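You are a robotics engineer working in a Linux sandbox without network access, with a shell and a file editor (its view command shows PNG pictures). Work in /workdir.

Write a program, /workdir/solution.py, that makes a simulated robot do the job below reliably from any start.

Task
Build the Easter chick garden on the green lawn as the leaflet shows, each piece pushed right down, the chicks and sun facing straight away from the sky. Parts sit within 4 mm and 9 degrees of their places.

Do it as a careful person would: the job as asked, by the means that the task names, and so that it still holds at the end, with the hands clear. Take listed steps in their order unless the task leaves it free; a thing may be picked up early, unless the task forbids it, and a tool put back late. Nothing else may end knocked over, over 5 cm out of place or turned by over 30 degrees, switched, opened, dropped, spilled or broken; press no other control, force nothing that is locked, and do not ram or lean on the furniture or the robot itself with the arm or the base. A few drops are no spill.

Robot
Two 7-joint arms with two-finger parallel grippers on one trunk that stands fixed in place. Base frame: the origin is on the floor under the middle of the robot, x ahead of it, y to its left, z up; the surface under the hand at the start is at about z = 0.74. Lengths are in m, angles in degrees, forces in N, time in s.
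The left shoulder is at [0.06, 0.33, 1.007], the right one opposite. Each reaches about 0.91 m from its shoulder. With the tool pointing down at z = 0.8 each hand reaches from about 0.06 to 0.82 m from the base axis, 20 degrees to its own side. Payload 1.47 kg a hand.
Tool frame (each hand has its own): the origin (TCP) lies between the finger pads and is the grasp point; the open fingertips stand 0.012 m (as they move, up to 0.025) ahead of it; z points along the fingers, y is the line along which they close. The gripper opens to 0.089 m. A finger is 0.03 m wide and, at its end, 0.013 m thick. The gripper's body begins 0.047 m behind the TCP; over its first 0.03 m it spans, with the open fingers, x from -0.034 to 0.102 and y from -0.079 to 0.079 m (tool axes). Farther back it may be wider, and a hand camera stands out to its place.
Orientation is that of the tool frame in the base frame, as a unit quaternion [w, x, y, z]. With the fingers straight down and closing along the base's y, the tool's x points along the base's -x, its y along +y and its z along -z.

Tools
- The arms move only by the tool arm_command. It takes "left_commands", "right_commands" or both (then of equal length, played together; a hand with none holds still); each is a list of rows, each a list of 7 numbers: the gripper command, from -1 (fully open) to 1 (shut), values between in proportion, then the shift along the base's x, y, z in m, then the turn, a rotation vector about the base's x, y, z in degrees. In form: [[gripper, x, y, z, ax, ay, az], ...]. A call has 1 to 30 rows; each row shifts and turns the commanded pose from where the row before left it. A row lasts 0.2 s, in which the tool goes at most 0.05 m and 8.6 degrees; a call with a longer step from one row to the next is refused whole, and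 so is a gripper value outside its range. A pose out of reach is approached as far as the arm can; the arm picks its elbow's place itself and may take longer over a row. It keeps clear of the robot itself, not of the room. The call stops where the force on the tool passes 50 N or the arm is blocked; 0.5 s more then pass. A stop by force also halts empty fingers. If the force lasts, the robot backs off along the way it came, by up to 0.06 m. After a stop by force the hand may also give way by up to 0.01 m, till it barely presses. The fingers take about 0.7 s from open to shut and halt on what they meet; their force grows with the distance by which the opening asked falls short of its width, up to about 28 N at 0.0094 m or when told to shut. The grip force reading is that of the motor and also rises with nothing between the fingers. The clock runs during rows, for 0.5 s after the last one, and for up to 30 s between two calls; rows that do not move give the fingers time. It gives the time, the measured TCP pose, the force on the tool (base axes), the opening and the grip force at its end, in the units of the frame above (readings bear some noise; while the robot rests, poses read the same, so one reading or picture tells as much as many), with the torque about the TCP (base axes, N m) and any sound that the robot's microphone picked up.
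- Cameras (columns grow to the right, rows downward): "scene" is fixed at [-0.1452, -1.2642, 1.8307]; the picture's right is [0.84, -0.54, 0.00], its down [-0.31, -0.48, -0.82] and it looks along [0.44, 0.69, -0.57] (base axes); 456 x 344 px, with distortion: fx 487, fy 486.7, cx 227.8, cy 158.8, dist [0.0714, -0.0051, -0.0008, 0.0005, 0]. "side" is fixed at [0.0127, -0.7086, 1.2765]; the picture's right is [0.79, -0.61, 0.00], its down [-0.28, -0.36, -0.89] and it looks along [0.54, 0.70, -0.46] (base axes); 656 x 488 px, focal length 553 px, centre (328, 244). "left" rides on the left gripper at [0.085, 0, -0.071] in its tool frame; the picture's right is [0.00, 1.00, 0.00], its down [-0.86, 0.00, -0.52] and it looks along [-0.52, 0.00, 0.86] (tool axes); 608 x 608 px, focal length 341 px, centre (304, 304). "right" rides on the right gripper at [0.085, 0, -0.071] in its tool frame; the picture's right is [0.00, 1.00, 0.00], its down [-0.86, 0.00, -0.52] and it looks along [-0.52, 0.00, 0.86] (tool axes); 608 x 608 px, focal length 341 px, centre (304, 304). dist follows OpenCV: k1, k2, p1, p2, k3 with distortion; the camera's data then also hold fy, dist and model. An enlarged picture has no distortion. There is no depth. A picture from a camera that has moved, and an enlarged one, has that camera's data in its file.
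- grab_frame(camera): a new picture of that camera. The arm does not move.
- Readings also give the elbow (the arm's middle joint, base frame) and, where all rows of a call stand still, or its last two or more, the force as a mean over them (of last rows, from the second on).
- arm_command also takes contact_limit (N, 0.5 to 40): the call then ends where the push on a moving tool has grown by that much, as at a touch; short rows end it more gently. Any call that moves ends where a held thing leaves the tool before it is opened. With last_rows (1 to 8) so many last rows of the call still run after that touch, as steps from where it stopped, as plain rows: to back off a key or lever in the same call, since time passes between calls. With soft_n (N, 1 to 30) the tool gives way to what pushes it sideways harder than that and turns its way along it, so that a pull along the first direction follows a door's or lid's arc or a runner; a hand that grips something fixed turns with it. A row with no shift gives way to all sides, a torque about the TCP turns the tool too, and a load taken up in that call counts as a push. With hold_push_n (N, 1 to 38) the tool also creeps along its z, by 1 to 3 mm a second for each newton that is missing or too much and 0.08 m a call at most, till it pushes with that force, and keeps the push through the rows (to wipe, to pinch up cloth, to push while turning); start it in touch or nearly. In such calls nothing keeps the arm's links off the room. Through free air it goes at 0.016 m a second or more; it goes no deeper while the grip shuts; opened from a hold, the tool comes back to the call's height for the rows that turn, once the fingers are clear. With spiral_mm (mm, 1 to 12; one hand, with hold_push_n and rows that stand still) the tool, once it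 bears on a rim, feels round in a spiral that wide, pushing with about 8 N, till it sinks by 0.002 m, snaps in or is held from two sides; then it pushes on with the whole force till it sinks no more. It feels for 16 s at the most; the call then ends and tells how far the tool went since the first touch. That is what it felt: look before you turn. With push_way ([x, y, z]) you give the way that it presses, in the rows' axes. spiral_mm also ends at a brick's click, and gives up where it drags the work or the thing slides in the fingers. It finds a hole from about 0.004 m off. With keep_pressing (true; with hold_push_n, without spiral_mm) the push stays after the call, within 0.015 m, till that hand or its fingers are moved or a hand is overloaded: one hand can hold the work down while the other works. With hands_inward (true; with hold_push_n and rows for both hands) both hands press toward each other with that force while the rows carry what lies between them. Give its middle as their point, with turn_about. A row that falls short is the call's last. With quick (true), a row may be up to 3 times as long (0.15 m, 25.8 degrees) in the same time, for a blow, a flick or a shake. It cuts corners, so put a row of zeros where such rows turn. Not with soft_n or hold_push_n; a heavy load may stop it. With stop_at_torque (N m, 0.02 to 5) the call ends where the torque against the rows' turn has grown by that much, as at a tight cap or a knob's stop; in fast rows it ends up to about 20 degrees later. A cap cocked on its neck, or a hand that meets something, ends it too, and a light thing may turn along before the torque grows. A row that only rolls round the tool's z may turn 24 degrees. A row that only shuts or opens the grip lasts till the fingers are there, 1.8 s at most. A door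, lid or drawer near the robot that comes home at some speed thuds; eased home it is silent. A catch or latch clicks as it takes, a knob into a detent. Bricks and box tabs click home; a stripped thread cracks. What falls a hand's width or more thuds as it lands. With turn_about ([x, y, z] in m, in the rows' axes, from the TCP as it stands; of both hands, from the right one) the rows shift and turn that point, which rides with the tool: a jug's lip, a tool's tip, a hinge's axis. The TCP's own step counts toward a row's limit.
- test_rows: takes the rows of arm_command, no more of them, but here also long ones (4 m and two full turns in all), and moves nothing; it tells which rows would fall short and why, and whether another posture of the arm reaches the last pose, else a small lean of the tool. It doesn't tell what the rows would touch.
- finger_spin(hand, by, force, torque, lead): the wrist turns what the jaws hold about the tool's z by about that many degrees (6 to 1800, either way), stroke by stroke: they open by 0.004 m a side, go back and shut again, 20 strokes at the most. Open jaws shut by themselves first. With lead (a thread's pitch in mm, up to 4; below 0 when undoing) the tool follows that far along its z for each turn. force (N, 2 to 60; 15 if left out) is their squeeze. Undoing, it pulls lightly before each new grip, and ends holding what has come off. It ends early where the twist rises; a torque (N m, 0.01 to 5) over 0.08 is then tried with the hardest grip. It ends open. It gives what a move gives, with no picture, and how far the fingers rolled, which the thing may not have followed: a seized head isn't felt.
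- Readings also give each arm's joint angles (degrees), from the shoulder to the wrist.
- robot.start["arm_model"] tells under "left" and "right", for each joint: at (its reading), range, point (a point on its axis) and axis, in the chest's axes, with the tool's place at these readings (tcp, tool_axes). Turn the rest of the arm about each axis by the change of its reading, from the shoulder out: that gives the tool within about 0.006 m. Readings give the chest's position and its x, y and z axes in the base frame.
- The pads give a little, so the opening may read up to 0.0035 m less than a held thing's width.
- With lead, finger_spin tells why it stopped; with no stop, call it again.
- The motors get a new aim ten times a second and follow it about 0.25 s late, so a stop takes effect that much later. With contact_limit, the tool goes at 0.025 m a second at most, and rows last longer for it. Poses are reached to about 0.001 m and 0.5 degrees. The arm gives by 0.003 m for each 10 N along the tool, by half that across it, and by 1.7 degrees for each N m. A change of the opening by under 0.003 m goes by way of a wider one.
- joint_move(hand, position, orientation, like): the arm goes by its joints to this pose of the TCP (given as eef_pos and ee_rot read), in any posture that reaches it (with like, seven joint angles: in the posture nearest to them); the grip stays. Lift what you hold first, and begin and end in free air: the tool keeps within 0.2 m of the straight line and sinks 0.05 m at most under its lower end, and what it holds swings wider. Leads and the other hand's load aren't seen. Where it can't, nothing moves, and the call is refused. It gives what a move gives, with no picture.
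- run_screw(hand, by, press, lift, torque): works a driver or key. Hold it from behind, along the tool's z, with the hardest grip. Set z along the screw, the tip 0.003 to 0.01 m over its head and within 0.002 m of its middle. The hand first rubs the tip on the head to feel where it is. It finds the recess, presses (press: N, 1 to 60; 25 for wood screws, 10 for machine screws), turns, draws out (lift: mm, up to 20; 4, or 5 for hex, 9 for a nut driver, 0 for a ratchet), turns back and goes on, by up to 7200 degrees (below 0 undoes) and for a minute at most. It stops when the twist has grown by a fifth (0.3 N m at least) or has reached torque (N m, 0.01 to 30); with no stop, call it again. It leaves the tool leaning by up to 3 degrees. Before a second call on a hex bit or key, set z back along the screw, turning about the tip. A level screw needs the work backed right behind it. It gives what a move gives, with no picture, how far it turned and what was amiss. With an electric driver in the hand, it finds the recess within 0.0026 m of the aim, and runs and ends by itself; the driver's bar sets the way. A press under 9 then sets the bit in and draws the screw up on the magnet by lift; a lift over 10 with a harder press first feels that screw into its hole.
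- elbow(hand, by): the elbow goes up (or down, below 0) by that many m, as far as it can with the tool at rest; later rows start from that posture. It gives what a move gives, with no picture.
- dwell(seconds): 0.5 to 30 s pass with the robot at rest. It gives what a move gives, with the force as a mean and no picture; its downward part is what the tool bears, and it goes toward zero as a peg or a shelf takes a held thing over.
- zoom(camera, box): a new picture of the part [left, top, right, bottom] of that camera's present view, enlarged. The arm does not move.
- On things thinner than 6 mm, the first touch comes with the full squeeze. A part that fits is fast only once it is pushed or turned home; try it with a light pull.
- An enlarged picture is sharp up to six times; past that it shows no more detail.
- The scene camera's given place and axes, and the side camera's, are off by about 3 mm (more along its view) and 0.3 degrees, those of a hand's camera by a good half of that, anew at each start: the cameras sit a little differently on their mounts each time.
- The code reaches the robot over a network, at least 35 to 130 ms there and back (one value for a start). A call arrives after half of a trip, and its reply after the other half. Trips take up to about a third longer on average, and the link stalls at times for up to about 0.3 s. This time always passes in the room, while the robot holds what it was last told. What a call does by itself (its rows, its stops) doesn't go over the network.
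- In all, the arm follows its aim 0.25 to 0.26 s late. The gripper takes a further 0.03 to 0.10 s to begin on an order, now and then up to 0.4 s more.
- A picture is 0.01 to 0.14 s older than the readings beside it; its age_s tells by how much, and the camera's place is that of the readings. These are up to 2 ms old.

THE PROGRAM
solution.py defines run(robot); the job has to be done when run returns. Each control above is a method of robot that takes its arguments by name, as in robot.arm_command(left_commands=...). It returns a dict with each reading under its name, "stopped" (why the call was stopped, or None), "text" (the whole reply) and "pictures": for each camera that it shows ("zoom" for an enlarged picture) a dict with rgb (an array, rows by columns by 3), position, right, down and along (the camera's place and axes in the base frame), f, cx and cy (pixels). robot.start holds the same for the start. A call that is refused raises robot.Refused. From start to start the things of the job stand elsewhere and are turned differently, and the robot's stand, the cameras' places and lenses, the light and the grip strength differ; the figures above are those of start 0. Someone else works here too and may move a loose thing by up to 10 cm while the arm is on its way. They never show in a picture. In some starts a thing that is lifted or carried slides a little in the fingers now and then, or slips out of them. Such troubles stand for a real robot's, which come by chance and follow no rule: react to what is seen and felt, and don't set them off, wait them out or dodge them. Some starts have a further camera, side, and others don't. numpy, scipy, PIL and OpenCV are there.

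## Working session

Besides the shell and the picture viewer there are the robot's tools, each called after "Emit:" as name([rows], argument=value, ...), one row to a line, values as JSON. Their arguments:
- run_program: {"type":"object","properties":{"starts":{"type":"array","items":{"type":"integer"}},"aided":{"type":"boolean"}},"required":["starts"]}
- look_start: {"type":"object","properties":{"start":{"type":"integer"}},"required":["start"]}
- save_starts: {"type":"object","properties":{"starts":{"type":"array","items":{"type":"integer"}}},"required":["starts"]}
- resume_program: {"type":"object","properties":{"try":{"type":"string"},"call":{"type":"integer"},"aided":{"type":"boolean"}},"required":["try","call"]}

Start 0 reads:
clock: 0.0
left_eef_pos: [0.4295, 0.1723, 1.0298]
left_ee_rot: [0.0, 0.0, 1.0, 0.0]
left_ft_force: [-0.9, 0.8, -0.7]
left_torque: [0.01, -0.02, -0.01]
left_finger_gap: 0.0887
left_grip_force: 0.0
left_joint angles: [39.3, -15.4, -14.4, 122.0, -4.0, 73.0, -153.4]
left_elbow: [0.0455, 0.3586, 1.3031]
right_eef_pos: [0.365, -0.1421, 1.0889]
right_ee_rot: [0.0, 0.0, 1.0, 0.0]
right_ft_force: [-0.6, -0.4, 1.1]
right_torque: [-0.01, -0.01, 0.0]
right_finger_gap: 0.0887
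right_grip_force: 0.1
right_joint angles: [59.1, -25.3, -21.2, 119.4, -8.9, 84.4, -139.4]
right_elbow: [0.0382, -0.4097, 1.2923]
chest position: [-0.0, 0.0002, 1.0071]
chest axes: [[1.0, 0.0004, 0.0], [-0.0004, 1.0, 0.0], [0.0, 0.0, 1.0]]
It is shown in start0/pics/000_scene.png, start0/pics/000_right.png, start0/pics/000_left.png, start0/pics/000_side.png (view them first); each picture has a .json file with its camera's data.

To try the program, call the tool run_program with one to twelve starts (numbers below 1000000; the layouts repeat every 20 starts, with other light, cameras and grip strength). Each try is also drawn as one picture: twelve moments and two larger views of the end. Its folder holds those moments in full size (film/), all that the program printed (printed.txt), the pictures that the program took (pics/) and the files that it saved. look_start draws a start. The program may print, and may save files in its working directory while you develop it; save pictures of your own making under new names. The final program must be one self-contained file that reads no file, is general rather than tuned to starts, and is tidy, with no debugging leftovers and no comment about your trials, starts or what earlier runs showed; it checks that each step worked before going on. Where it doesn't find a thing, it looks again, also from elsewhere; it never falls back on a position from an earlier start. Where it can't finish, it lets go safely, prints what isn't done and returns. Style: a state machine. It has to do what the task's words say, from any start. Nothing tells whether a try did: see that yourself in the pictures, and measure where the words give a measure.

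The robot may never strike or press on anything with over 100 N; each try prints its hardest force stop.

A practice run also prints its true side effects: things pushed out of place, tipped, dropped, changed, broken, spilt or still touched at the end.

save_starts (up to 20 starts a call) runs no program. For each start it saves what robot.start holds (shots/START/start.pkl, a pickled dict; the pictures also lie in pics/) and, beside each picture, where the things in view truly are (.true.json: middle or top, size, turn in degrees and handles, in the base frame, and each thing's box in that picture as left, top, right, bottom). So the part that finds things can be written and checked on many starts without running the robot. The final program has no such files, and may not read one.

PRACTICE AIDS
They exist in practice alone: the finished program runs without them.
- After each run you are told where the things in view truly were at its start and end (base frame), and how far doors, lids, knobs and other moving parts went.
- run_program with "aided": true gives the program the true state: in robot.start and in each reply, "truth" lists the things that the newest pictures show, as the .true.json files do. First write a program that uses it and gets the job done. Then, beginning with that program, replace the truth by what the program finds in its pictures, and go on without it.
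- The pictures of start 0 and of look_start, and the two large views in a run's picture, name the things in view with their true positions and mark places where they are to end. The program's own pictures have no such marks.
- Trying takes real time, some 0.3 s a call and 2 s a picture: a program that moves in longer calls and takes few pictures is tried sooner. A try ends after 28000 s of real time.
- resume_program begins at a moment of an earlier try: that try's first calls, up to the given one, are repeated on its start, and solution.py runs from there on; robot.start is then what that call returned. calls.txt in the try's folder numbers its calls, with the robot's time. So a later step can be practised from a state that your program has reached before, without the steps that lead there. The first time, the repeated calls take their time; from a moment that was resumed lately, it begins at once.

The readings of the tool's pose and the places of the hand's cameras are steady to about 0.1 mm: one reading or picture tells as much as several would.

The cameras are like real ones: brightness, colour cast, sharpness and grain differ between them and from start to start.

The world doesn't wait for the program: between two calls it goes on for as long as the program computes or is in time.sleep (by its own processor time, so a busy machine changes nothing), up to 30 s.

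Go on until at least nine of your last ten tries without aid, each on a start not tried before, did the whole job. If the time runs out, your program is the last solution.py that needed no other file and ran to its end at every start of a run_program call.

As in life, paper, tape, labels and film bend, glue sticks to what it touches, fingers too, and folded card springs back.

```bash
cd /workdir; ls -laR . | head -50; cat start0/pics/*.json; nproc; free -g; python3 -c "import cv2, scipy, numpy; print(cv2.__version__, scipy.__version__, numpy.__version__)"
```

```text
.:
total 16
drwxr-xr-x  4 agent agent 4096 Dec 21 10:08 .
drwxr-xr-x 22 root  root  4096 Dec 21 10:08 ..
drwxr-xr-x  2 agent agent 4096 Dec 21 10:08 pics
drwxr-xr-x  3 agent agent 4096 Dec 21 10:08 start0

./pics:
total 8
drwxr-xr-x 2 agent agent 4096 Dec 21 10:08 .
drwxr-xr-x 4 agent agent 4096 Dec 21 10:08 ..

./start0:
total 12
drwxr-xr-x 3 agent agent 4096 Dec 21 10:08 .
drwxr-xr-x 4 agent agent 4096 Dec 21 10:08 ..
drwxr-xr-x 2 agent agent 4096 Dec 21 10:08 pics

./start0/pics:
total 1692
drwxr-xr-x 2 agent agent   4096 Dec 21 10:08 .
drwxr-xr-x 3 agent agent   4096 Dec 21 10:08 ..
-rw-r--r-- 1 agent agent    195 Jan  1  1970 000_left.json
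-rw-r--r-- 1 agent agent 471902 Jan  1  1970 000_left.png
-rw-r--r-- 1 agent agent    193 Jan  1  1970 000_right.json
-rw-r--r-- 1 agent agent 512550 Jan  1  1970 000_right.png
-rw-r--r-- 1 agent agent    278 Jan  1  1970 000_scene.json
-rw-r--r-- 1 agent agent 240003 Jan  1  1970 000_scene.png
-rw-r--r-- 1 agent agent    198 Jan  1  1970 000_side.json
-rw-r--r-- 1 agent agent 472917 Jan  1  1970 000_side.png
{"position": [0.345, 0.1722, 1.0998], "right": [-0.0009, 1.0, 0.0015], "down": [0.8563, -0.0001, 0.5165], "along": [0.5165, 0.0018, -0.8563], "f": 341.1, "cx": 304.0, "cy": 304.0, "age_s": 0.034}{"position": [0.2797, -0.1422, 1.16], "right": [-0.001, 1.0, 0.0015], "down": [0.8561, 0.0001, 0.5169], "along": [0.5169, 0.0017, -0.8561], "f": 341.1, "cx": 304.0, "cy": 304.0, "age_s": 0.038}{"position": [-0.1452, -1.2642, 1.8307], "right": [0.8422, -0.5391, 0.0], "down": [-0.3053, -0.477, -0.8242], "along": [0.4443, 0.6941, -0.5664], "f": 487.0, "cx": 227.8, "cy": 158.8, "fy": 486.7, "dist": [0.0714, -0.0051, -0.0008, 0.0005, 0], "model": "radial", "age_s": 0.079}{"position": [0.0127, -0.7086, 1.2765], "right": [0.7899, -0.6132, 0.0], "down": [-0.2823, -0.3636, -0.8878], "along": [0.5444, 0.7013, -0.4603], "f": 552.8, "cx": 328.0, "cy": 244.0, "age_s": 0.08}2
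               total        used        free      shared  buff/cache   available
Mem:               3           0           3           0           0           3
Swap:              0           0           0
4.12.0 1.16.1 2.3.5
```

View /workdir/start0/pics/000_scene.png

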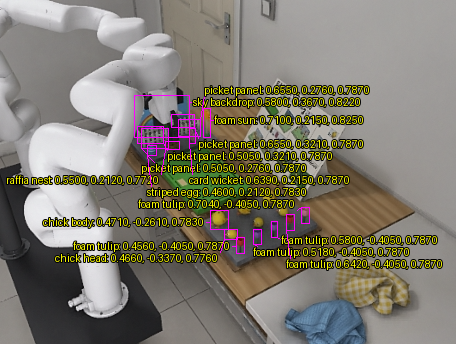

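View /workdir/start0/pics/000_right.png

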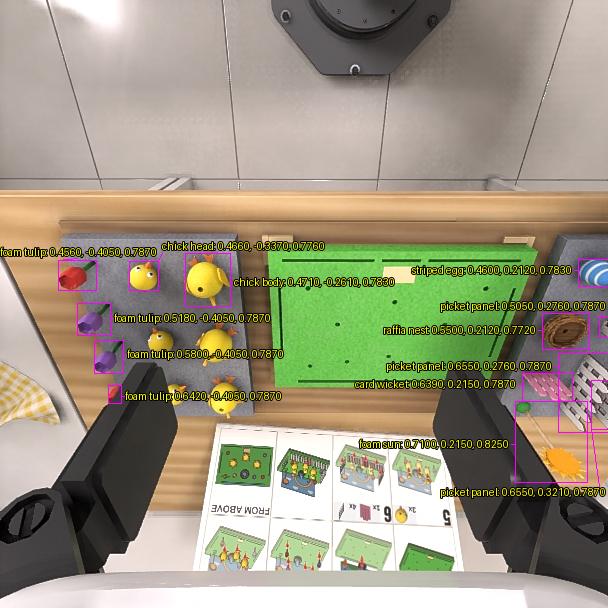

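View /workdir/start0/pics/000_left.png

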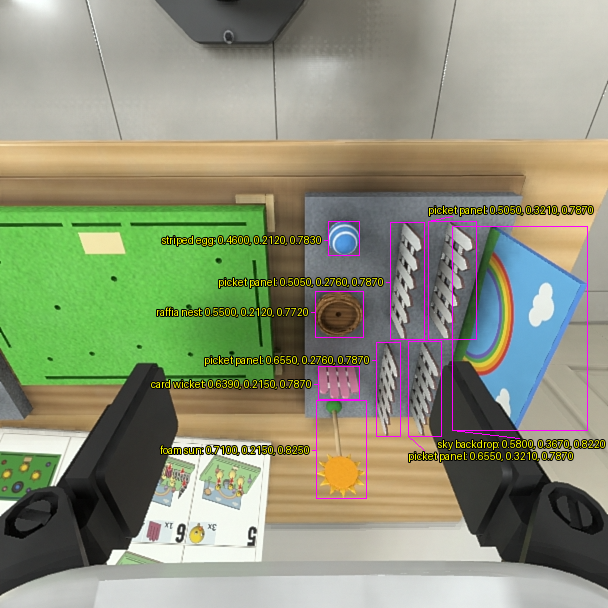

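View /workdir/start0/pics/000_side.png

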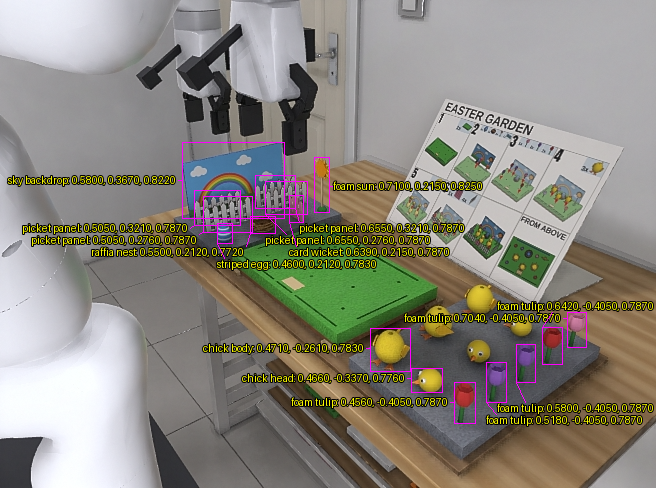

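Emit:
save_starts(starts=[0,1,2,3,4,5,6,7,8,9,10,11,12,13,14,15,16,17,18,19])

```text
shots/0: start.pkl, pics/000_scene.true.json, pics/000_right.true.json, pics/000_left.true.json, pics/000_side.true.json
shots/1: start.pkl, pics/000_scene.true.json, pics/000_right.true.json, pics/000_left.true.json, pics/000_side.true.json
shots/2: start.pkl, pics/000_scene.true.json, pics/000_right.true.json, pics/000_left.true.json, pics/000_side.true.json
shots/3: start.pkl, pics/000_scene.true.json, pics/000_right.true.json, pics/000_left.true.json, pics/000_side.true.json
shots/4: start.pkl, pics/000_scene.true.json, pics/000_right.true.json, pics/000_left.true.json, pics/000_side.true.json
shots/5: start.pkl, pics/000_scene.true.json, pics/000_right.true.json, pics/000_left.true.json, pics/000_side.true.json
shots/6: start.pkl, pics/000_scene.true.json, pics/000_right.true.json, pics/000_left.true.json, pics/000_side.true.json
shots/7: start.pkl, pics/000_scene.true.json, pics/000_right.true.json, pics/000_left.true.json, pics/000_side.true.json
shots/8: start.pkl, pics/000_scene.true.json, pics/000_right.true.json, pics/000_left.true.json, pics/000_side.true.json
shots/9: start.pkl, pics/000_scene.true.json, pics/000_right.true.json, pics/000_left.true.json, pics/000_side.true.json
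shots/10: start.pkl, pics/000_scene.true.json, pics/000_right.true.json, pics/000_left.true.json, pics/000_side.true.json
shots/11: start.pkl, pics/000_scene.true.json, pics/000_right.true.json, pics/000_left.true.json, pics/000_side.true.json
shots/12: start.pkl, pics/000_scene.true.json, pics/000_right.true.json, pics/000_left.true.json, pics/000_side.true.json
shots/13: start.pkl, pics/000_scene.true.json, pics/000_right.true.json, pics/000_left.true.json, pics/000_side.true.json
shots/14: start.pkl, pics/000_scene.true.json, pics/000_right.true.json, pics/000_left.true.json, pics/000_side.true.json
shots/15: start.pkl, pics/000_scene.true.json, pics/000_right.true.json, pics/000_left.true.json, pics/000_side.true.json
shots/16: start.pkl, pics/000_scene.true.json, pics/000_right.true.json, pics/000_left.true.json, pics/000_side.true.json
shots/17: start.pkl, pics/000_scene.true.json, pics/000_right.true.json, pics/000_left.true.json, pics/000_side.true.json
shots/18: start.pkl, pics/000_scene.true.json, pics/000_right.true.json, pics/000_left.true.json, pics/000_side.true.json
shots/19: start.pkl, pics/000_scene.true.json, pics/000_right.true.json, pics/000_left.true.json, pics/000_side.true.json
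```

```bash
cd /workdir; ls shots/0 shots/0/pics; for c in scene right left side; do echo $c; cat shots/0/pics/000_$c.true.json; echo; done; python3 -c "
import pickle
d=pickle.load(open('shots/0/start.pkl','rb'))
for k,v in d.items():
    if k!='pictures': print(k, v)
    else: print({c:{kk:(vv.shape if kk=='rgb' else vv) for kk,vv in p.items()} for c,p in v.items()})
"
```

```text
shots/0:
pics
start.pkl

shots/0/pics:
000_left.json
000_left.png
000_left.true.json
000_right.json
000_right.png
000_right.true.json
000_scene.json
000_scene.png
000_scene.true.json
000_side.json
000_side.png
000_side.true.json
scene
{"time_s": 0.0, "things": [{"name": "sky backdrop", "centre": [0.58, 0.367, 0.822], "size": [0.25, 0.005, 0.14], "yaw": 0.0, "tilt": 1, "foot_top_z": [0.752, 0.892], "box": [134, 95, 189, 137]}, {"name": "foam sun", "centre": [0.71, 0.215, 0.825], "size": [0.056, 0.022, 0.142], "yaw": -90.0, "tilt": 0, "foot_top_z": [0.754, 0.896], "box": [203, 108, 210, 137]}, {"name": "picket panel", "centre": [0.655, 0.321, 0.787], "size": [0.11, 0.003, 0.071], "yaw": 0.0, "tilt": 2, "foot_top_z": [0.752, 0.823], "box": [171, 114, 194, 127]}, {"name": "picket panel", "centre": [0.505, 0.321, 0.787], "size": [0.11, 0.003, 0.071], "yaw": 0.0, "tilt": 2, "foot_top_z": [0.752, 0.823], "box": [137, 126, 163, 143]}, {"name": "picket panel", "centre": [0.655, 0.276, 0.787], "size": [0.11, 0.003, 0.071], "yaw": 0.0, "tilt": 2, "foot_top_z": [0.752, 0.823], "box": [178, 119, 200, 136]}, {"name": "picket panel", "centre": [0.505, 0.276, 0.787], "size": [0.11, 0.003, 0.071], "yaw": 0.0, "tilt": 2, "foot_top_z": [0.752, 0.823], "box": [141, 128, 168, 148]}, {"name": "card wicket", "centre": [0.639, 0.215, 0.787], "size": [0.046, 0.003, 0.07], "yaw": -90.0, "tilt": 2, "foot_top_z": [0.752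, 0.822], "box": [189, 128, 195, 143]}, {"name": "raffia nest", "centre": [0.55, 0.212, 0.772], "size": [0.053, 0.05, 0.036], "yaw": -90.0, "tilt": 0, "foot_top_z": [0.754, 0.79], "box": [165, 141, 179, 149]}, {"name": "striped egg", "centre": [0.46, 0.212, 0.783], "size": [0.03, 0.03, 0.05], "yaw": -90.0, "tilt": 0, "foot_top_z": [0.758, 0.808], "box": [147, 145, 156, 155]}, {"name": "foam tulip", "centre": [0.456, -0.405, 0.787], "size": [0.022, 0.022, 0.07], "yaw": -90.0, "tilt": 0, "foot_top_z": [0.752, 0.822], "box": [236, 237, 244, 253]}, {"name": "foam tulip", "centre": [0.58, -0.405, 0.787], "size": [0.022, 0.022, 0.07], "yaw": -90.0, "tilt": 0, "foot_top_z": [0.752, 0.822], "box": [271, 221, 277, 237]}, {"name": "foam tulip", "centre": [0.704, -0.405, 0.787], "size": [0.022, 0.022, 0.07], "yaw": -90.0, "tilt": 0, "foot_top_z": [0.752, 0.822], "box": [301, 207, 309, 223]}, {"name": "foam tulip", "centre": [0.518, -0.405, 0.787], "size": [0.022, 0.022, 0.07], "yaw": -90.0, "tilt": 0, "foot_top_z": [0.752, 0.822], "box": [253, 229, 261, 244]}, {"name": "foam tulip", "centre": [0.642, -0.405, 0.787], "size": [0.022, 0.022, 0.07], "yaw": -90.0, "tilt": 0, "foot_top_z": [0.752, 0.822], "box": [286, 214, 294, 230]}, {"name": "chick body", "centre": [0.471, -0.261, 0.783], "size": [0.046, 0.057, 0.058], "yaw": -70.0, "tilt": 0, "foot_top_z": [0.754, 0.812], "box": [210, 210, 228, 229]}, {"name": "chick head", "centre": [0.466, -0.337, 0.776], "size": [0.031, 0.041, 0.042], "yaw": -120.0, "tilt": 0, "foot_top_z": [0.755, 0.797], "box": [224, 229, 237, 239]}]}
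right
{"time_s": 0.0, "things": [{"name": "sky backdrop", "centre": [0.58, 0.367, 0.822], "size": [0.25, 0.005, 0.14], "yaw": 0.0, "tilt": 1, "foot_top_z": [0.752, 0.892]}, {"name": "foam sun", "centre": [0.71, 0.215, 0.825], "size": [0.056, 0.022, 0.142], "yaw": -90.0, "tilt": 0, "foot_top_z": [0.754, 0.896], "box": [515, 401, 587, 482]}, {"name": "picket panel", "centre": [0.655, 0.321, 0.787], "size": [0.11, 0.003, 0.071], "yaw": 0.0, "tilt": 2, "foot_top_z": [0.752, 0.823], "box": [591, 380, 608, 429]}, {"name": "picket panel", "centre": [0.505, 0.321, 0.787], "size": [0.11, 0.003, 0.071], "yaw": 0.0, "tilt": 2, "foot_top_z": [0.752, 0.823]}, {"name": "picket panel", "centre": [0.655, 0.276, 0.787], "size": [0.11, 0.003, 0.071], "yaw": 0.0, "tilt": 2, "foot_top_z": [0.752, 0.823], "box": [558, 353, 608, 432]}, {"name": "picket panel", "centre": [0.505, 0.276, 0.787], "size": [0.11, 0.003, 0.071], "yaw": 0.0, "tilt": 2, "foot_top_z": [0.752, 0.823], "box": [599, 316, 608, 337]}, {"name": "card wicket", "centre": [0.639, 0.215, 0.787], "size": [0.046, 0.003, 0.07], "yaw": -90.0, "tilt": 2, "foot_top_z": [0.752, 0.822], "box": [522, 373, 572, 401]}, {"name": "raffia nest", "centre": [0.55, 0.212, 0.772], "size": [0.053, 0.05, 0.036], "yaw": -90.0, "tilt": 0, "foot_top_z": [0.754, 0.79], "box": [542, 313, 589, 349]}, {"name": "striped egg", "centre": [0.46, 0.212, 0.783], "size": [0.03, 0.03, 0.05], "yaw": -90.0, "tilt": 0, "foot_top_z": [0.758, 0.808], "box": [578, 259, 608, 286]}, {"name": "foam tulip", "centre": [0.456, -0.405, 0.787], "size": [0.022, 0.022, 0.07], "yaw": -90.0, "tilt": 0, "foot_top_z": [0.752, 0.822], "box": [58, 260, 96, 290]}, {"name": "foam tulip", "centre": [0.58, -0.405, 0.787], "size": [0.022, 0.022, 0.07], "yaw": -90.0, "tilt": 0, "foot_top_z":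 [0.752, 0.822], "box": [94, 340, 123, 373]}, {"name": "foam tulip", "centre": [0.704, -0.405, 0.787], "size": [0.022, 0.022, 0.07], "yaw": -90.0, "tilt": 0, "foot_top_z": [0.752, 0.822]}, {"name": "foam tulip", "centre": [0.518, -0.405, 0.787], "size": [0.022, 0.022, 0.07], "yaw": -90.0, "tilt": 0, "foot_top_z": [0.752, 0.822], "box": [77, 303, 110, 335]}, {"name": "foam tulip", "centre": [0.642, -0.405, 0.787], "size": [0.022, 0.022, 0.07], "yaw": -90.0, "tilt": 0, "foot_top_z": [0.752, 0.822], "box": [108, 385, 121, 403]}, {"name": "chick body", "centre": [0.471, -0.261, 0.783], "size": [0.046, 0.057, 0.058], "yaw": -70.0, "tilt": 0, "foot_top_z": [0.754, 0.812], "box": [185, 253, 230, 306]}, {"name": "chick head", "centre": [0.466, -0.337, 0.776], "size": [0.031, 0.041, 0.042], "yaw": -120.0, "tilt": 0, "foot_top_z": [0.755, 0.797], "box": [129, 261, 158, 290]}]}
left
{"time_s": 0.0, "things": [{"name": "sky backdrop", "centre": [0.58, 0.367, 0.822], "size": [0.25, 0.005, 0.14], "yaw": 0.0, "tilt": 1, "foot_top_z": [0.752, 0.892], "box": [452, 226, 587, 430]}, {"name": "foam sun", "centre": [0.71, 0.215, 0.825], "size": [0.056, 0.022, 0.142], "yaw": -90.0, "tilt": 0, "foot_top_z": [0.754, 0.896], "box": [316, 400, 366, 498]}, {"name": "picket panel", "centre": [0.655, 0.321, 0.787], "size": [0.11, 0.003, 0.071], "yaw": 0.0, "tilt": 2, "foot_top_z": [0.752, 0.823], "box": [408, 341, 441, 436]}, {"name": "picket panel", "centre": [0.505, 0.321, 0.787], "size": [0.11, 0.003, 0.071], "yaw": 0.0, "tilt": 2, "foot_top_z": [0.752, 0.823], "box": [428, 221, 476, 339]}, {"name": "picket panel", "centre": [0.655, 0.276, 0.787], "size": [0.11, 0.003, 0.071], "yaw": 0.0, "tilt": 2, "foot_top_z": [0.752, 0.823], "box": [376, 342, 400, 436]}, {"name": "picket panel", "centre": [0.505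, 0.276, 0.787], "size": [0.11, 0.003, 0.071], "yaw": 0.0, "tilt": 2, "foot_top_z": [0.752, 0.823], "box": [390, 222, 424, 339]}, {"name": "card wicket", "centre": [0.639, 0.215, 0.787], "size": [0.046, 0.003, 0.07], "yaw": -90.0, "tilt": 2, "foot_top_z": [0.752, 0.822], "box": [318, 366, 359, 399]}, {"name": "raffia nest", "centre": [0.55, 0.212, 0.772], "size": [0.053, 0.05, 0.036], "yaw": -90.0, "tilt": 0, "foot_top_z": [0.754, 0.79], "box": [315, 291, 363, 337]}, {"name": "striped egg", "centre": [0.46, 0.212, 0.783], "size": [0.03, 0.03, 0.05], "yaw": -90.0, "tilt": 0, "foot_top_z": [0.758, 0.808], "box": [328, 221, 359, 255]}, {"name": "foam tulip", "centre": [0.456, -0.405, 0.787], "size": [0.022, 0.022, 0.07], "yaw": -90.0, "tilt": 0, "foot_top_z": [0.752, 0.822]}, {"name": "foam tulip", "centre": [0.58, -0.405, 0.787], "size": [0.022, 0.022, 0.07], "yaw": -90.0, "tilt": 0, "foot_top_z": [0.752, 0.822]}, {"name": "foam tulip", "centre": [0.704, -0.405, 0.787], "size": [0.022, 0.022, 0.07], "yaw": -90.0, "tilt": 0, "foot_top_z": [0.752, 0.822]}, {"name": "foam tulip", "centre": [0.518, -0.405, 0.787], "size": [0.022, 0.022, 0.07], "yaw": -90.0, "tilt": 0, "foot_top_z": [0.752, 0.822]}, {"name": "foam tulip", "centre": [0.642, -0.405, 0.787], "size": [0.022, 0.022, 0.07], "yaw": -90.0, "tilt": 0, "foot_top_z": [0.752, 0.822]}, {"name": "chick body", "centre": [0.471, -0.261, 0.783], "size": [0.046, 0.057, 0.058], "yaw": -70.0, "tilt": 0, "foot_top_z": [0.754, 0.812]}, {"name": "chick head", "centre": [0.466, -0.337, 0.776], "size": [0.031, 0.041, 0.042], "yaw": -120.0, "tilt": 0, "foot_top_z": [0.755, 0.797]}]}
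side
{"time_s": 0.0, "things": [{"name": "sky backdrop", "centre": [0.58, 0.367, 0.822], "size": [0.25, 0.005, 0.14], "yaw": 0.0, "tilt": 1, "foot_top_z": [0.752, 0.892], "box": [182, 142, 284, 218]}, {"name": "foam sun", "centre": [0.71, 0.215, 0.825], "size": [0.056, 0.022, 0.142], "yaw": -90.0, "tilt": 0, "foot_top_z": [0.754, 0.896], "box": [314, 157, 329, 212]}, {"name": "picket panel", "centre": [0.655, 0.321, 0.787], "size": [0.11, 0.003, 0.071], "yaw": 0.0, "tilt": 2, "foot_top_z": [0.752, 0.823], "box": [255, 175, 295, 208]}, {"name": "picket panel", "centre": [0.505, 0.321, 0.787], "size": [0.11, 0.003, 0.071], "yaw": 0.0, "tilt": 2, "foot_top_z": [0.752, 0.823], "box": [194, 190, 240, 225]}, {"name": "picket panel", "centre": [0.655, 0.276, 0.787], "size": [0.11, 0.003, 0.071], "yaw": 0.0, "tilt": 2, "foot_top_z": [0.752, 0.823], "box": [265, 181, 307, 214]}, {"name": "picket panel", "centre": [0.505, 0.276, 0.787], "size": [0.11, 0.003, 0.071], "yaw": 0.0, "tilt": 2, "foot_top_z": [0.752, 0.823], "box": [203, 196, 252, 232]}, {"name": "card wicket", "centre": [0.639, 0.215, 0.787], "size": [0.046, 0.003, 0.07], "yaw": -90.0, "tilt": 2, "foot_top_z": [0.752, 0.822], "box": [289, 195, 303, 222]}, {"name": "raffia nest", "centre": [0.55, 0.212, 0.772], "size": [0.053, 0.05, 0.036], "yaw": -90.0, "tilt": 0, "foot_top_z": [0.754, 0.79], "box": [250, 216, 275, 233]}, {"name": "striped egg", "centre": [0.46, 0.212, 0.783], "size": [0.03, 0.03, 0.05], "yaw": -90.0, "tilt": 0, "foot_top_z": [0.758, 0.808], "box": [217, 223, 232, 243]}, {"name": "foam tulip", "centre": [0.456, -0.405, 0.787], "size": [0.022, 0.022, 0.07], "yaw": -90.0, "tilt": 0, "foot_top_z": [0.752, 0.822], "box": [454, 382, 475, 423]}, {"name": "foam tulip", "centre": [0.58, -0.405, 0.787], "size":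 [0.022, 0.022, 0.07], "yaw": -90.0, "tilt": 0, "foot_top_z": [0.752, 0.822], "box": [516, 344, 535, 382]}, {"name": "foam tulip", "centre": [0.704, -0.405, 0.787], "size": [0.022, 0.022, 0.07], "yaw": -90.0, "tilt": 0, "foot_top_z": [0.752, 0.822], "box": [567, 312, 586, 347]}, {"name": "foam tulip", "centre": [0.518, -0.405, 0.787], "size": [0.022, 0.022, 0.07], "yaw": -90.0, "tilt": 0, "foot_top_z": [0.752, 0.822], "box": [486, 362, 506, 402]}, {"name": "foam tulip", "centre": [0.642, -0.405, 0.787], "size": [0.022, 0.022, 0.07], "yaw": -90.0, "tilt": 0, "foot_top_z": [0.752, 0.822], "box": [542, 327, 562, 364]}, {"name": "chick body", "centre": [0.471, -0.261, 0.783], "size": [0.046, 0.057, 0.058], "yaw": -70.0, "tilt": 0, "foot_top_z": [0.754, 0.812], "box": [370, 328, 410, 371]}, {"name": "chick head", "centre": [0.466, -0.337, 0.776], "size": [0.031, 0.041, 0.042], "yaw": -120.0, "tilt": 0, "foot_top_z": [0.755, 0.797], "box": [411, 368, 442, 392]}]}
stopped None
text clock: 0.0
left_eef_pos: [0.4295, 0.1723, 1.0298]
left_ee_rot: [0.0, 0.0, 1.0, 0.0]
left_ft_force: [-0.9, 0.8, -0.7]
left_torque: [0.01, -0.02, -0.01]
left_finger_gap: 0.0887
left_grip_force: 0.0
left_joint angles: [39.3, -15.4, -14.4, 122.0, -4.0, 73.0, -153.4]
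left_elbow: [0.0455, 0.3586, 1.3031]
right_eef_pos: [0.365, -0.1421, 1.0889]
right_ee_rot: [0.0, 0.0, 1.0, 0.0]
right_ft_force: [-0.6, -0.4, 1.1]
right_torque: [-0.01, -0.01, 0.0]
right_finger_gap: 0.0887
right_grip_force: 0.1
right_joint angles: [59.1, -25.3, -21.2, 119.4, -8.9, 84.4, -139.4]
right_elbow: [0.0382, -0.4097, 1.2923]
chest position: [-0.0, 0.0002, 1.0071]
chest axes: [[1.0, 0.0004, 0.0], [-0.0004, 1.0, 0.0], [0.0, 0.0, 1.0]]
clock 0.0
left_eef_pos [0.4295, 0.1723, 1.0298]
left_ee_rot [0.0, 0.0, 1.0, 0.0]
left_ft_force [-0.9, 0.8, -0.7]
left_torque [0.01, -0.02, -0.01]
left_finger_gap 0.0887
left_grip_force 0.0
left_joint angles [39.3, -15.4, -14.4, 122.0, -4.0, 73.0, -153.4]
left_elbow [0.0455, 0.3586, 1.3031]
right_eef_pos [0.365, -0.1421, 1.0889]
right_ee_rot [0.0, 0.0, 1.0, 0.0]
right_ft_force [-0.6, -0.4, 1.1]
right_torque [-0.01, -0.01, 0.0]
right_finger_gap 0.0887
right_grip_force 0.1
right_joint angles [59.1, -25.3, -21.2, 119.4, -8.9, 84.4, -139.4]
right_elbow [0.0382, -0.4097, 1.2923]
chest position [-0.0, 0.0002, 1.0071]
chest axes [[1.0, 0.0004, 0.0], [-0.0004, 1.0, 0.0], [0.0, 0.0, 1.0]]
{'scene': {'position': array([-0.1452, -1.2642,  1.8307]), 'right': array([ 0.8422, -0.5391,  0.    ]), 'down': array([-0.3053, -0.477 , -0.8242]), 'along': array([ 0.4443,  0.6941, -0.5664]), 'f': 487.0, 'cx': 227.8, 'cy': 158.8, 'fy': 486.7, 'dist': array([ 0.0714, -0.0051, -0.0008,  0.0005,  0.    ]), 'model': 'radial', 'age_s': 0.079, 'rgb': (344, 456, 3)}, 'right': {'position': array([ 0.2797, -0.1422,  1.16  ]), 'right': array([-0.001 ,  1.    ,  0.0015]), 'down': array([8.561e-01, 1.000e-04, 5.169e-01]), 'along': array([ 0.5169,  0.0017, -0.8561]), 'f': 341.1, 'cx': 304.0, 'cy': 304.0, 'age_s': 0.038, 'rgb': (608, 608, 3)}, 'left': {'position': array([0.345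 , 0.1722, 1.0998]), 'right': array([-9.0e-04,  1.0e+00,  1.5e-03]), 'down': array([ 8.563e-01, -1.000e-04,  5.165e-01]), 'along': array([ 0.5165,  0.0018, -0.8563]), 'f': 341.1, 'cx': 304.0, 'cy': 304.0, 'age_s': 0.034, 'rgb': (608, 608, 3)}, 'side': {'position': array([ 0.0127, -0.7086,  1.2765]), 'right': array([ 0.7899, -0.6132,  0.    ]), 'down': array([-0.2823, -0.3636, -0.8878]), 'along': array([ 0.5444,  0.7013, -0.4603]), 'f': 552.8, 'cx': 328.0, 'cy': 244.0, 'age_s': 0.08, 'rgb': (488, 656, 3)}}
arm_model {'left': {'at': [39.34, -15.37, -14.4, 121.96, -3.95, 72.99, -153.38], 'range': [[-175.0, 175.0], [-116.0, 118.0], [-175.0, 175.0], [-3.0, 181.0], [-175.0, 175.0], [-95.0, 178.0], [-175.0, 175.0]], 'point': [[0.06, 0.33, 0.0], [0.06, 0.33, 0.0], [-0.0001, 0.3792, 0.2825], [0.0461, 0.3583, 0.296], [0.3616, 0.2063, 0.2697], [0.3616, 0.2063, 0.2697], [0.4295, 0.1722, 0.1727]], 'axis': [[0.0, 0.0, -1.0], [0.634, 0.7734, 0.0], [0.205, -0.1681, -0.9642], [0.4287, 0.9011, -0.0659], [-0.855, 0.4282, 0.2926], [0.4478, 0.8942, 0.0], [0.0001, 0.0, 1.0]], 'slides': [False, False, False, False, False, False, False], 'tcp': [0.4295, 0.1722, 0.0229], 'tool_axes': [[-1.0, -0.0003, 0.0001], [-0.0003, 1.0, 0.0], [-0.0001, 0.0, -1.0]]}, 'right': {'at': [59.06, -25.26, -21.23, 119.39, -8.94, 84.42, -139.45], 'range': [[-175.0, 175.0], [-116.0, 118.0], [-175.0, 175.0], [-3.0, 181.0], [-175.0, 175.0], [-95.0, 178.0], [-175.0, 175.0]], 'point': [[0.06, -0.33, 0.0], [0.06, -0.33, 0.0], [-0.0043, -0.4372, 0.265], [0.0348, -0.4091, 0.2859], [0.3072, -0.1916, 0.3288], [0.3072, -0.1916, 0.3288], [0.3649, -0.1422, 0.2318]], 'axis': [[0.0, 0.0, 1.0], [-0.8577, 0.5142, 0.0], [-0.2194, -0.366, 0.9044], [-0.6311, 0.7602, 0.1545], [0.756, 0.6474, -0.0972], [-0.6504, 0.7596, -0.0001], [0.0001,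 0.0, -1.0]], 'slides': [False, False, False, False, False, False, False], 'tcp': [0.3649, -0.1422, 0.082], 'tool_axes': [[-1.0, -0.0004, -0.0001], [-0.0004, 1.0, 0.0], [0.0001, 0.0, -1.0]]}}
```

```bash
cd /workdir; mkdir -p v; cat > mont.py <<'EOF'
import pickle, numpy as np, cv2, sys
def load(i): return pickle.load(open(f'shots/{i}/start.pkl','rb'))
if __name__=='__main__':
    for cam in ['side','right','left']:
        for part in range(2):
            ims=[]
            for i in range(part*10,part*10+10):
                d=load(i)
                if cam in d['pictures']:
                    im=d['pictures'][cam]['rgb'][:,:,::-1].copy()
                else: im=np.zeros((488,656,3),np.uint8)
                im=cv2.resize(im,(480,400 if cam=='side' else 480),interpolation=cv2.INTER_AREA)
                cv2.putText(im,str(i),(5,25),0,1,(0,0,255),2)
                ims.append(im)
            ims+= [np.zeros_like(ims[0])]*2
            cv2.imwrite(f'v/m_{cam}{part}.png',np.vstack([np.hstack(ims[r*4:r*4+4]) for r in range(3)]))
EOF
python3 mont.py; python3 -c "
import pickle,json
for i in range(20):
    d=pickle.load(open(f'shots/{i}/start.pkl','rb'))
    print(i, d['left_eef_pos'], d['right_eef_pos'], d['chest position'], d['chest axes'][0], list(d['pictures']), d['pictures']['left']['f'], d['pictures']['left']['rgb'].shape)
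    t=json.load(open(f'shots/{i}/pics/000_scene.true.json'))['things']
    for x in t: 
        if x['name'] in ('sky backdrop','foam sun','striped egg','chick body','chick head','raffia nest'): print('    ',x['name'],x['centre'],x['size'],x['yaw'],x['foot_top_z'])
    print('    ',len(t))
"
```

```text
0 [0.4295, 0.1723, 1.0298] [0.365, -0.1421, 1.0889] [-0.0, 0.0002, 1.0071] [1.0, 0.0004, 0.0] ['scene', 'right', 'left', 'side'] 341.1 (608, 608, 3)
     sky backdrop [0.58, 0.367, 0.822] [0.25, 0.005, 0.14] 0.0 [0.752, 0.892]
     foam sun [0.71, 0.215, 0.825] [0.056, 0.022, 0.142] -90.0 [0.754, 0.896]
     raffia nest [0.55, 0.212, 0.772] [0.053, 0.05, 0.036] -90.0 [0.754, 0.79]
     striped egg [0.46, 0.212, 0.783] [0.03, 0.03, 0.05] -90.0 [0.758, 0.808]
     chick body [0.471, -0.261, 0.783] [0.046, 0.057, 0.058] -70.0 [0.754, 0.812]
     chick head [0.466, -0.337, 0.776] [0.031, 0.041, 0.042] -120.0 [0.755, 0.797]
     16
1 [0.3548, 0.1657, 1.1049] [0.4388, -0.1469, 1.0277] [0.0002, 0.0, 1.007] [1.0, 0.0004, 0.0] ['scene', 'right', 'left', 'side'] 341.1 (608, 608, 3)
     sky backdrop [0.58, 0.367, 0.822] [0.25, 0.005, 0.14] 0.0 [0.752, 0.892]
     foam sun [0.71, 0.215, 0.825] [0.056, 0.022, 0.142] -90.0 [0.754, 0.896]
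     raffia nest [0.55, 0.212, 0.772] [0.053, 0.05, 0.036] -90.0 [0.754, 0.79]
     striped egg [0.46, 0.212, 0.783] [0.03, 0.03, 0.05] -90.0 [0.758, 0.808]
     chick body [0.471, -0.261, 0.783] [0.046, 0.057, 0.058] -70.0 [0.754, 0.812]
     chick head [0.466, -0.337, 0.776] [0.031, 0.041, 0.042] -120.0 [0.755, 0.797]
     16
2 [0.3672, 0.1361, 1.0831] [0.4373, -0.152, 1.058] [-0.0, -0.0, 1.0071] [1.0, 0.0004, 0.0] ['scene', 'right', 'left', 'side'] 341.1 (608, 608, 3)
     sky backdrop [0.58, 0.367, 0.822] [0.25, 0.005, 0.14] 0.0 [0.752, 0.892]
     foam sun [0.71, 0.215, 0.825] [0.056, 0.022, 0.142] -90.0 [0.754, 0.896]
     raffia nest [0.55, 0.212, 0.772] [0.053, 0.05, 0.036] -90.0 [0.754, 0.79]
     striped egg [0.46, 0.212, 0.783] [0.03, 0.03, 0.05] -90.0 [0.758, 0.808]
     chick body [0.471, -0.261, 0.783] [0.046, 0.057, 0.058] -70.0 [0.754, 0.812]
     chick head [0.466, -0.337, 0.776] [0.031, 0.041, 0.042] -120.0 [0.755, 0.797]
     16
3 [0.4084, 0.2175, 1.1006] [0.4441, -0.1303, 1.0073] [0.0001, 0.0001, 1.007] [1.0, 0.0, 0.0] ['scene', 'right', 'left', 'side'] 341.1 (608, 608, 3)
     sky backdrop [0.58, 0.367, 0.822] [0.25, 0.005, 0.14] 0.0 [0.752, 0.892]
     foam sun [0.71, 0.215, 0.825] [0.056, 0.022, 0.142] -90.0 [0.754, 0.896]
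     raffia nest [0.55, 0.212, 0.772] [0.053, 0.05, 0.036] -90.0 [0.754, 0.79]
     striped egg [0.46, 0.212, 0.783] [0.03, 0.03, 0.05] -90.0 [0.758, 0.808]
     chick body [0.471, -0.262, 0.783] [0.046, 0.057, 0.058] -70.0 [0.754, 0.812]
     chick head [0.466, -0.338, 0.776] [0.031, 0.041, 0.042] -120.0 [0.755, 0.797]
     16
4 [0.4294, 0.1726, 1.0165] [0.3753, -0.1123, 1.0795] [0.0002, -0.0, 1.0071] [1.0, 0.0004, 0.0] ['scene', 'right', 'left', 'side'] 341.1 (608, 608, 3)
     sky backdrop [0.58, 0.367, 0.822] [0.25, 0.005, 0.14] 0.0 [0.752, 0.892]
     foam sun [0.71, 0.215, 0.825] [0.056, 0.022, 0.142] -90.0 [0.754, 0.896]
     raffia nest [0.55, 0.212, 0.772] [0.053, 0.05, 0.036] -90.0 [0.754, 0.79]
     striped egg [0.46, 0.212, 0.783] [0.03, 0.03, 0.05] -90.0 [0.758, 0.808]
     chick body [0.471, -0.261, 0.783] [0.046, 0.057, 0.058] -70.0 [0.754, 0.812]
     chick head [0.466, -0.337, 0.776] [0.031, 0.041, 0.042] -120.0 [0.755, 0.797]
     16
5 [0.4225, 0.189, 1.0083] [0.4316, -0.1674, 1.0132] [0.0002, 0.0001, 1.0069] [1.0, 0.0004, 0.0] ['scene', 'right', 'left', 'side'] 341.1 (608, 608, 3)
     sky backdrop [0.58, 0.367, 0.822] [0.25, 0.005, 0.14] 0.0 [0.752, 0.892]
     foam sun [0.71, 0.215, 0.825] [0.056, 0.022, 0.142] -90.0 [0.754, 0.896]
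     raffia nest [0.55, 0.212, 0.772] [0.053, 0.05, 0.036] -90.0 [0.754, 0.79]
     striped egg [0.46, 0.212, 0.783] [0.03, 0.03, 0.05] -90.0 [0.758, 0.808]
     chick body [0.471, -0.261, 0.783] [0.046, 0.057, 0.058] -70.0 [0.754, 0.812]
     chick head [0.466, -0.337, 0.776] [0.031, 0.041, 0.042] -120.0 [0.755, 0.797]
     16
6 [0.417, 0.2006, 1.0348] [0.4299, -0.1715, 1.0461] [-0.0001, 0.0001, 1.0069] [1.0, 0.0004, 0.0] ['scene', 'right', 'left', 'side'] 341.1 (608, 608, 3)
     sky backdrop [0.58, 0.367, 0.822] [0.25, 0.005, 0.14] 0.0 [0.752, 0.892]
     foam sun [0.71, 0.215, 0.825] [0.056, 0.022, 0.142] -90.0 [0.754, 0.896]
     raffia nest [0.55, 0.212, 0.772] [0.053, 0.05, 0.036] -90.0 [0.754, 0.79]
     striped egg [0.46, 0.212, 0.783] [0.03, 0.03, 0.05] -90.0 [0.758, 0.808]
     chick body [0.471, -0.261, 0.783] [0.046, 0.057, 0.058] -70.0 [0.754, 0.812]
     chick head [0.466, -0.337, 0.776] [0.031, 0.041, 0.042] -120.0 [0.755, 0.797]
     16
7 [0.4104, 0.2141, 1.0818] [0.4458, -0.1241, 1.0069] [0.0001, -0.0002, 1.0068] [1.0, 0.0, 0.0] ['scene', 'right', 'left', 'side'] 341.1 (608, 608, 3)
     sky backdrop [0.58, 0.367, 0.822] [0.25, 0.005, 0.14] 0.0 [0.752, 0.892]
     foam sun [0.71, 0.215, 0.825] [0.056, 0.022, 0.142] -90.0 [0.754, 0.896]
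     raffia nest [0.55, 0.212, 0.772] [0.053, 0.05, 0.036] -90.0 [0.754, 0.79]
     striped egg [0.46, 0.212, 0.783] [0.03, 0.03, 0.05] -90.0 [0.758, 0.808]
     chick body [0.471, -0.262, 0.783] [0.046, 0.057, 0.058] -70.0 [0.754, 0.812]
     chick head [0.466, -0.338, 0.776] [0.031, 0.041, 0.042] -120.0 [0.755, 0.797]
     16
8 [0.3397, 0.6168, 1.0958] [0.4273, -0.1775, 1.0019] [-0.0, 0.0003, 1.007] [1.0, 0.0004, 0.0] ['scene', 'right', 'left', 'side'] 341.1 (608, 608, 3)
     sky backdrop [0.58, 0.367, 0.822] [0.25, 0.005, 0.14] 0.0 [0.752, 0.892]
     foam sun [0.71, 0.215, 0.825] [0.056, 0.022, 0.142] -90.0 [0.754, 0.896]
     raffia nest [0.55, 0.212, 0.772] [0.053, 0.05, 0.036] -90.0 [0.754, 0.79]
     striped egg [0.46, 0.212, 0.783] [0.03, 0.03, 0.05] -90.0 [0.758, 0.808]
     chick body [0.471, -0.261, 0.783] [0.046, 0.057, 0.058] -70.0 [0.754, 0.812]
     chick head [0.466, -0.337, 0.776] [0.031, 0.041, 0.042] -120.0 [0.755, 0.797]
     16
9 [0.5394, 0.3028, 1.003] [0.3697, -0.129, 1.0914] [-0.0, 0.0001, 1.0069] [1.0, 0.0004, 0.0] ['scene', 'right', 'left', 'side'] 341.1 (608, 608, 3)
     sky backdrop [0.58, 0.367, 0.822] [0.25, 0.005, 0.14] 0.0 [0.752, 0.892]
     foam sun [0.71, 0.215, 0.825] [0.056, 0.022, 0.142] -90.0 [0.754, 0.896]
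     raffia nest [0.55, 0.212, 0.772] [0.053, 0.05, 0.036] -90.0 [0.754, 0.79]
     striped egg [0.46, 0.212, 0.783] [0.03, 0.03, 0.05] -90.0 [0.758, 0.808]
     chick body [0.471, -0.261, 0.783] [0.046, 0.057, 0.058] -70.0 [0.754, 0.812]
     chick head [0.466, -0.337, 0.776] [0.031, 0.041, 0.042] -120.0 [0.755, 0.797]
     16
10 [0.4257, 0.1813, 1.0797] [0.3778, -0.103, 1.068] [0.0, 0.0, 1.007] [1.0, 0.0004, 0.0] ['scene', 'right', 'left', 'side'] 341.1 (608, 608, 3)
     sky backdrop [0.58, 0.367, 0.822] [0.25, 0.005, 0.14] 0.0 [0.752, 0.892]
     foam sun [0.71, 0.215, 0.825] [0.056, 0.022, 0.142] -90.0 [0.754, 0.896]
     raffia nest [0.55, 0.212, 0.772] [0.053, 0.05, 0.036] -90.0 [0.754, 0.79]
     striped egg [0.46, 0.212, 0.783] [0.03, 0.03, 0.05] -90.0 [0.758, 0.808]
     chick body [0.471, -0.261, 0.783] [0.046, 0.057, 0.058] -70.0 [0.754, 0.812]
     chick head [0.466, -0.337, 0.776] [0.031, 0.041, 0.042] -120.0 [0.755, 0.797]
     16
11 [0.4007, 0.2318, 1.0732] [0.3547, -0.1662, 1.1051] [-0.0002, -0.0, 1.007] [1.0, 0.0, 0.0] ['scene', 'right', 'left', 'side'] 341.1 (608, 608, 3)
     sky backdrop [0.58, 0.367, 0.822] [0.25, 0.005, 0.14] 0.0 [0.752, 0.892]
     foam sun [0.71, 0.215, 0.825] [0.056, 0.022, 0.142] -90.0 [0.754, 0.896]
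     raffia nest [0.55, 0.212, 0.772] [0.053, 0.05, 0.036] -90.0 [0.754, 0.79]
     striped egg [0.46, 0.212, 0.783] [0.03, 0.03, 0.05] -90.0 [0.758, 0.808]
     chick body [0.471, -0.262, 0.783] [0.046, 0.057, 0.058] -70.0 [0.754, 0.812]
     chick head [0.466, -0.338, 0.776] [0.031, 0.041, 0.042] -120.0 [0.755, 0.797]
     16
12 [0.4311, 0.1684, 1.0679] [0.429, -0.174, 1.0446] [-0.0002, 0.0, 1.007] [1.0, 0.0004, 0.0] ['scene', 'right', 'left', 'side'] 341.1 (608, 608, 3)
     sky backdrop [0.58, 0.367, 0.822] [0.25, 0.005, 0.14] 0.0 [0.752, 0.892]
     foam sun [0.71, 0.215, 0.825] [0.056, 0.022, 0.142] -90.0 [0.754, 0.896]
     raffia nest [0.55, 0.212, 0.772] [0.053, 0.05, 0.036] -90.0 [0.754, 0.79]
     striped egg [0.46, 0.212, 0.783] [0.03, 0.03, 0.05] -90.0 [0.758, 0.808]
     chick body [0.471, -0.261, 0.783] [0.046, 0.057, 0.058] -70.0 [0.754, 0.812]
     chick head [0.466, -0.337, 0.776] [0.031, 0.041, 0.042] -120.0 [0.755, 0.797]
     16
13 [0.3963, 0.2389, 1.1061] [0.4463, -0.123, 1.0489] [-0.0001, -0.0001, 1.0071] [1.0, 0.0, 0.0] ['scene', 'right', 'left', 'side'] 341.1 (608, 608, 3)
     sky backdrop [0.58, 0.367, 0.822] [0.25, 0.005, 0.14] 0.0 [0.752, 0.892]
     foam sun [0.71, 0.215, 0.825] [0.056, 0.022, 0.142] -90.0 [0.754, 0.896]
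     raffia nest [0.55, 0.212, 0.772] [0.053, 0.05, 0.036] -90.0 [0.754, 0.79]
     striped egg [0.46, 0.212, 0.783] [0.03, 0.03, 0.05] -90.0 [0.758, 0.808]
     chick body [0.471, -0.262, 0.783] [0.046, 0.057, 0.058] -70.0 [0.754, 0.812]
     chick head [0.466, -0.338, 0.776] [0.031, 0.041, 0.042] -120.0 [0.755, 0.797]
     16
14 [0.4656, 0.2619, 0.9993] [0.4264, -0.1797, 1.0322] [-0.0002, 0.0001, 1.0069] [1.0, 0.0004, 0.0] ['scene', 'right', 'left', 'side'] 341.1 (608, 608, 3)
     sky backdrop [0.58, 0.367, 0.822] [0.25, 0.005, 0.14] 0.0 [0.752, 0.892]
     foam sun [0.71, 0.215, 0.825] [0.056, 0.022, 0.142] -90.0 [0.754, 0.896]
     raffia nest [0.55, 0.212, 0.772] [0.053, 0.05, 0.036] -90.0 [0.754, 0.79]
     striped egg [0.46, 0.212, 0.783] [0.03, 0.03, 0.05] -90.0 [0.758, 0.808]
     chick body [0.471, -0.261, 0.783] [0.046, 0.057, 0.058] -70.0 [0.754, 0.812]
     chick head [0.466, -0.337, 0.776] [0.031, 0.041, 0.042] -120.0 [0.755, 0.797]
     16
15 [0.4269, 0.1791, 1.0746] [0.423, -0.188, 1.0543] [-0.0001, 0.0, 1.0069] [1.0, 0.0004, 0.0] ['scene', 'right', 'left', 'side'] 341.1 (608, 608, 3)
     sky backdrop [0.58, 0.367, 0.822] [0.25, 0.005, 0.14] 0.0 [0.752, 0.892]
     foam sun [0.71, 0.215, 0.825] [0.056, 0.022, 0.142] -90.0 [0.754, 0.896]
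     raffia nest [0.55, 0.212, 0.772] [0.053, 0.05, 0.036] -90.0 [0.754, 0.79]
     striped egg [0.46, 0.212, 0.783] [0.03, 0.03, 0.05] -90.0 [0.758, 0.808]
     chick body [0.471, -0.261, 0.783] [0.046, 0.057, 0.058] -70.0 [0.754, 0.812]
     chick head [0.466, -0.337, 0.776] [0.031, 0.041, 0.042] -120.0 [0.755, 0.797]
     16
16 [0.3963, 0.2389, 1.1044] [0.4308, -0.1697, 1.0722] [0.0, 0.0002, 1.0069] [1.0, 0.0004, 0.0] ['scene', 'right', 'left', 'side'] 341.1 (608, 608, 3)
     sky backdrop [0.58, 0.367, 0.822] [0.25, 0.005, 0.14] 0.0 [0.752, 0.892]
     foam sun [0.71, 0.215, 0.825] [0.056, 0.022, 0.142] -90.0 [0.754, 0.896]
     raffia nest [0.55, 0.212, 0.772] [0.053, 0.05, 0.036] -90.0 [0.754, 0.79]
     striped egg [0.46, 0.212, 0.783] [0.03, 0.03, 0.05] -90.0 [0.758, 0.808]
     chick body [0.471, -0.261, 0.783] [0.046, 0.057, 0.058] -70.0 [0.754, 0.812]
     chick head [0.466, -0.337, 0.776] [0.031, 0.041, 0.042] -120.0 [0.755, 0.797]
     16
17 [0.3397, 0.6164, 1.0914] [0.3777, -0.1032, 1.1025] [0.0, -0.0, 1.0068] [1.0, 0.0, 0.0] ['scene', 'right', 'left', 'side'] 341.1 (608, 608, 3)
     sky backdrop [0.58, 0.367, 0.822] [0.25, 0.005, 0.14] 0.0 [0.752, 0.892]
     foam sun [0.71, 0.215, 0.825] [0.056, 0.022, 0.142] -90.0 [0.754, 0.896]
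     raffia nest [0.55, 0.212, 0.772] [0.053, 0.05, 0.036] -90.0 [0.754, 0.79]
     striped egg [0.46, 0.212, 0.783] [0.03, 0.03, 0.05] -90.0 [0.758, 0.808]
     chick body [0.471, -0.262, 0.783] [0.046, 0.057, 0.058] -70.0 [0.754, 0.812]
     chick head [0.466, -0.338, 0.776] [0.031, 0.041, 0.042] -120.0 [0.755, 0.797]
     16
18 [0.4341, 0.1603, 1.0725] [0.4167, -0.2012, 1.0236] [-0.0, -0.0002, 1.0072] [1.0, 0.0004, 0.0] ['scene', 'right', 'left', 'side'] 341.1 (608, 608, 3)
     sky backdrop [0.58, 0.367, 0.822] [0.25, 0.005, 0.14] 0.0 [0.752, 0.892]
     foam sun [0.71, 0.215, 0.825] [0.056, 0.022, 0.142] -90.0 [0.754, 0.896]
     raffia nest [0.55, 0.212, 0.772] [0.053, 0.05, 0.036] -90.0 [0.754, 0.79]
     striped egg [0.46, 0.212, 0.783] [0.03, 0.03, 0.05] -90.0 [0.758, 0.808]
     chick body [0.471, -0.261, 0.783] [0.046, 0.057, 0.058] -70.0 [0.754, 0.812]
     chick head [0.466, -0.337, 0.776] [0.031, 0.041, 0.042] -120.0 [0.755, 0.797]
     16
19 [0.3506, 0.174, 1.1063] [0.3756, -0.1107, 1.0872] [0.0, -0.0, 1.007] [1.0, 0.0, 0.0] ['scene', 'right', 'left', 'side'] 341.1 (608, 608, 3)
     sky backdrop [0.58, 0.367, 0.822] [0.25, 0.005, 0.14] 0.0 [0.752, 0.892]
     foam sun [0.71, 0.215, 0.825] [0.056, 0.022, 0.142] -90.0 [0.754, 0.896]
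     raffia nest [0.55, 0.212, 0.772] [0.053, 0.05, 0.036] -90.0 [0.754, 0.79]
     striped egg [0.46, 0.212, 0.783] [0.03, 0.03, 0.05] -90.0 [0.758, 0.808]
     chick body [0.471, -0.262, 0.783] [0.046, 0.057, 0.058] -70.0 [0.754, 0.812]
     chick head [0.466, -0.338, 0.776] [0.031, 0.041, 0.042] -120.0 [0.755, 0.797]
     16
```

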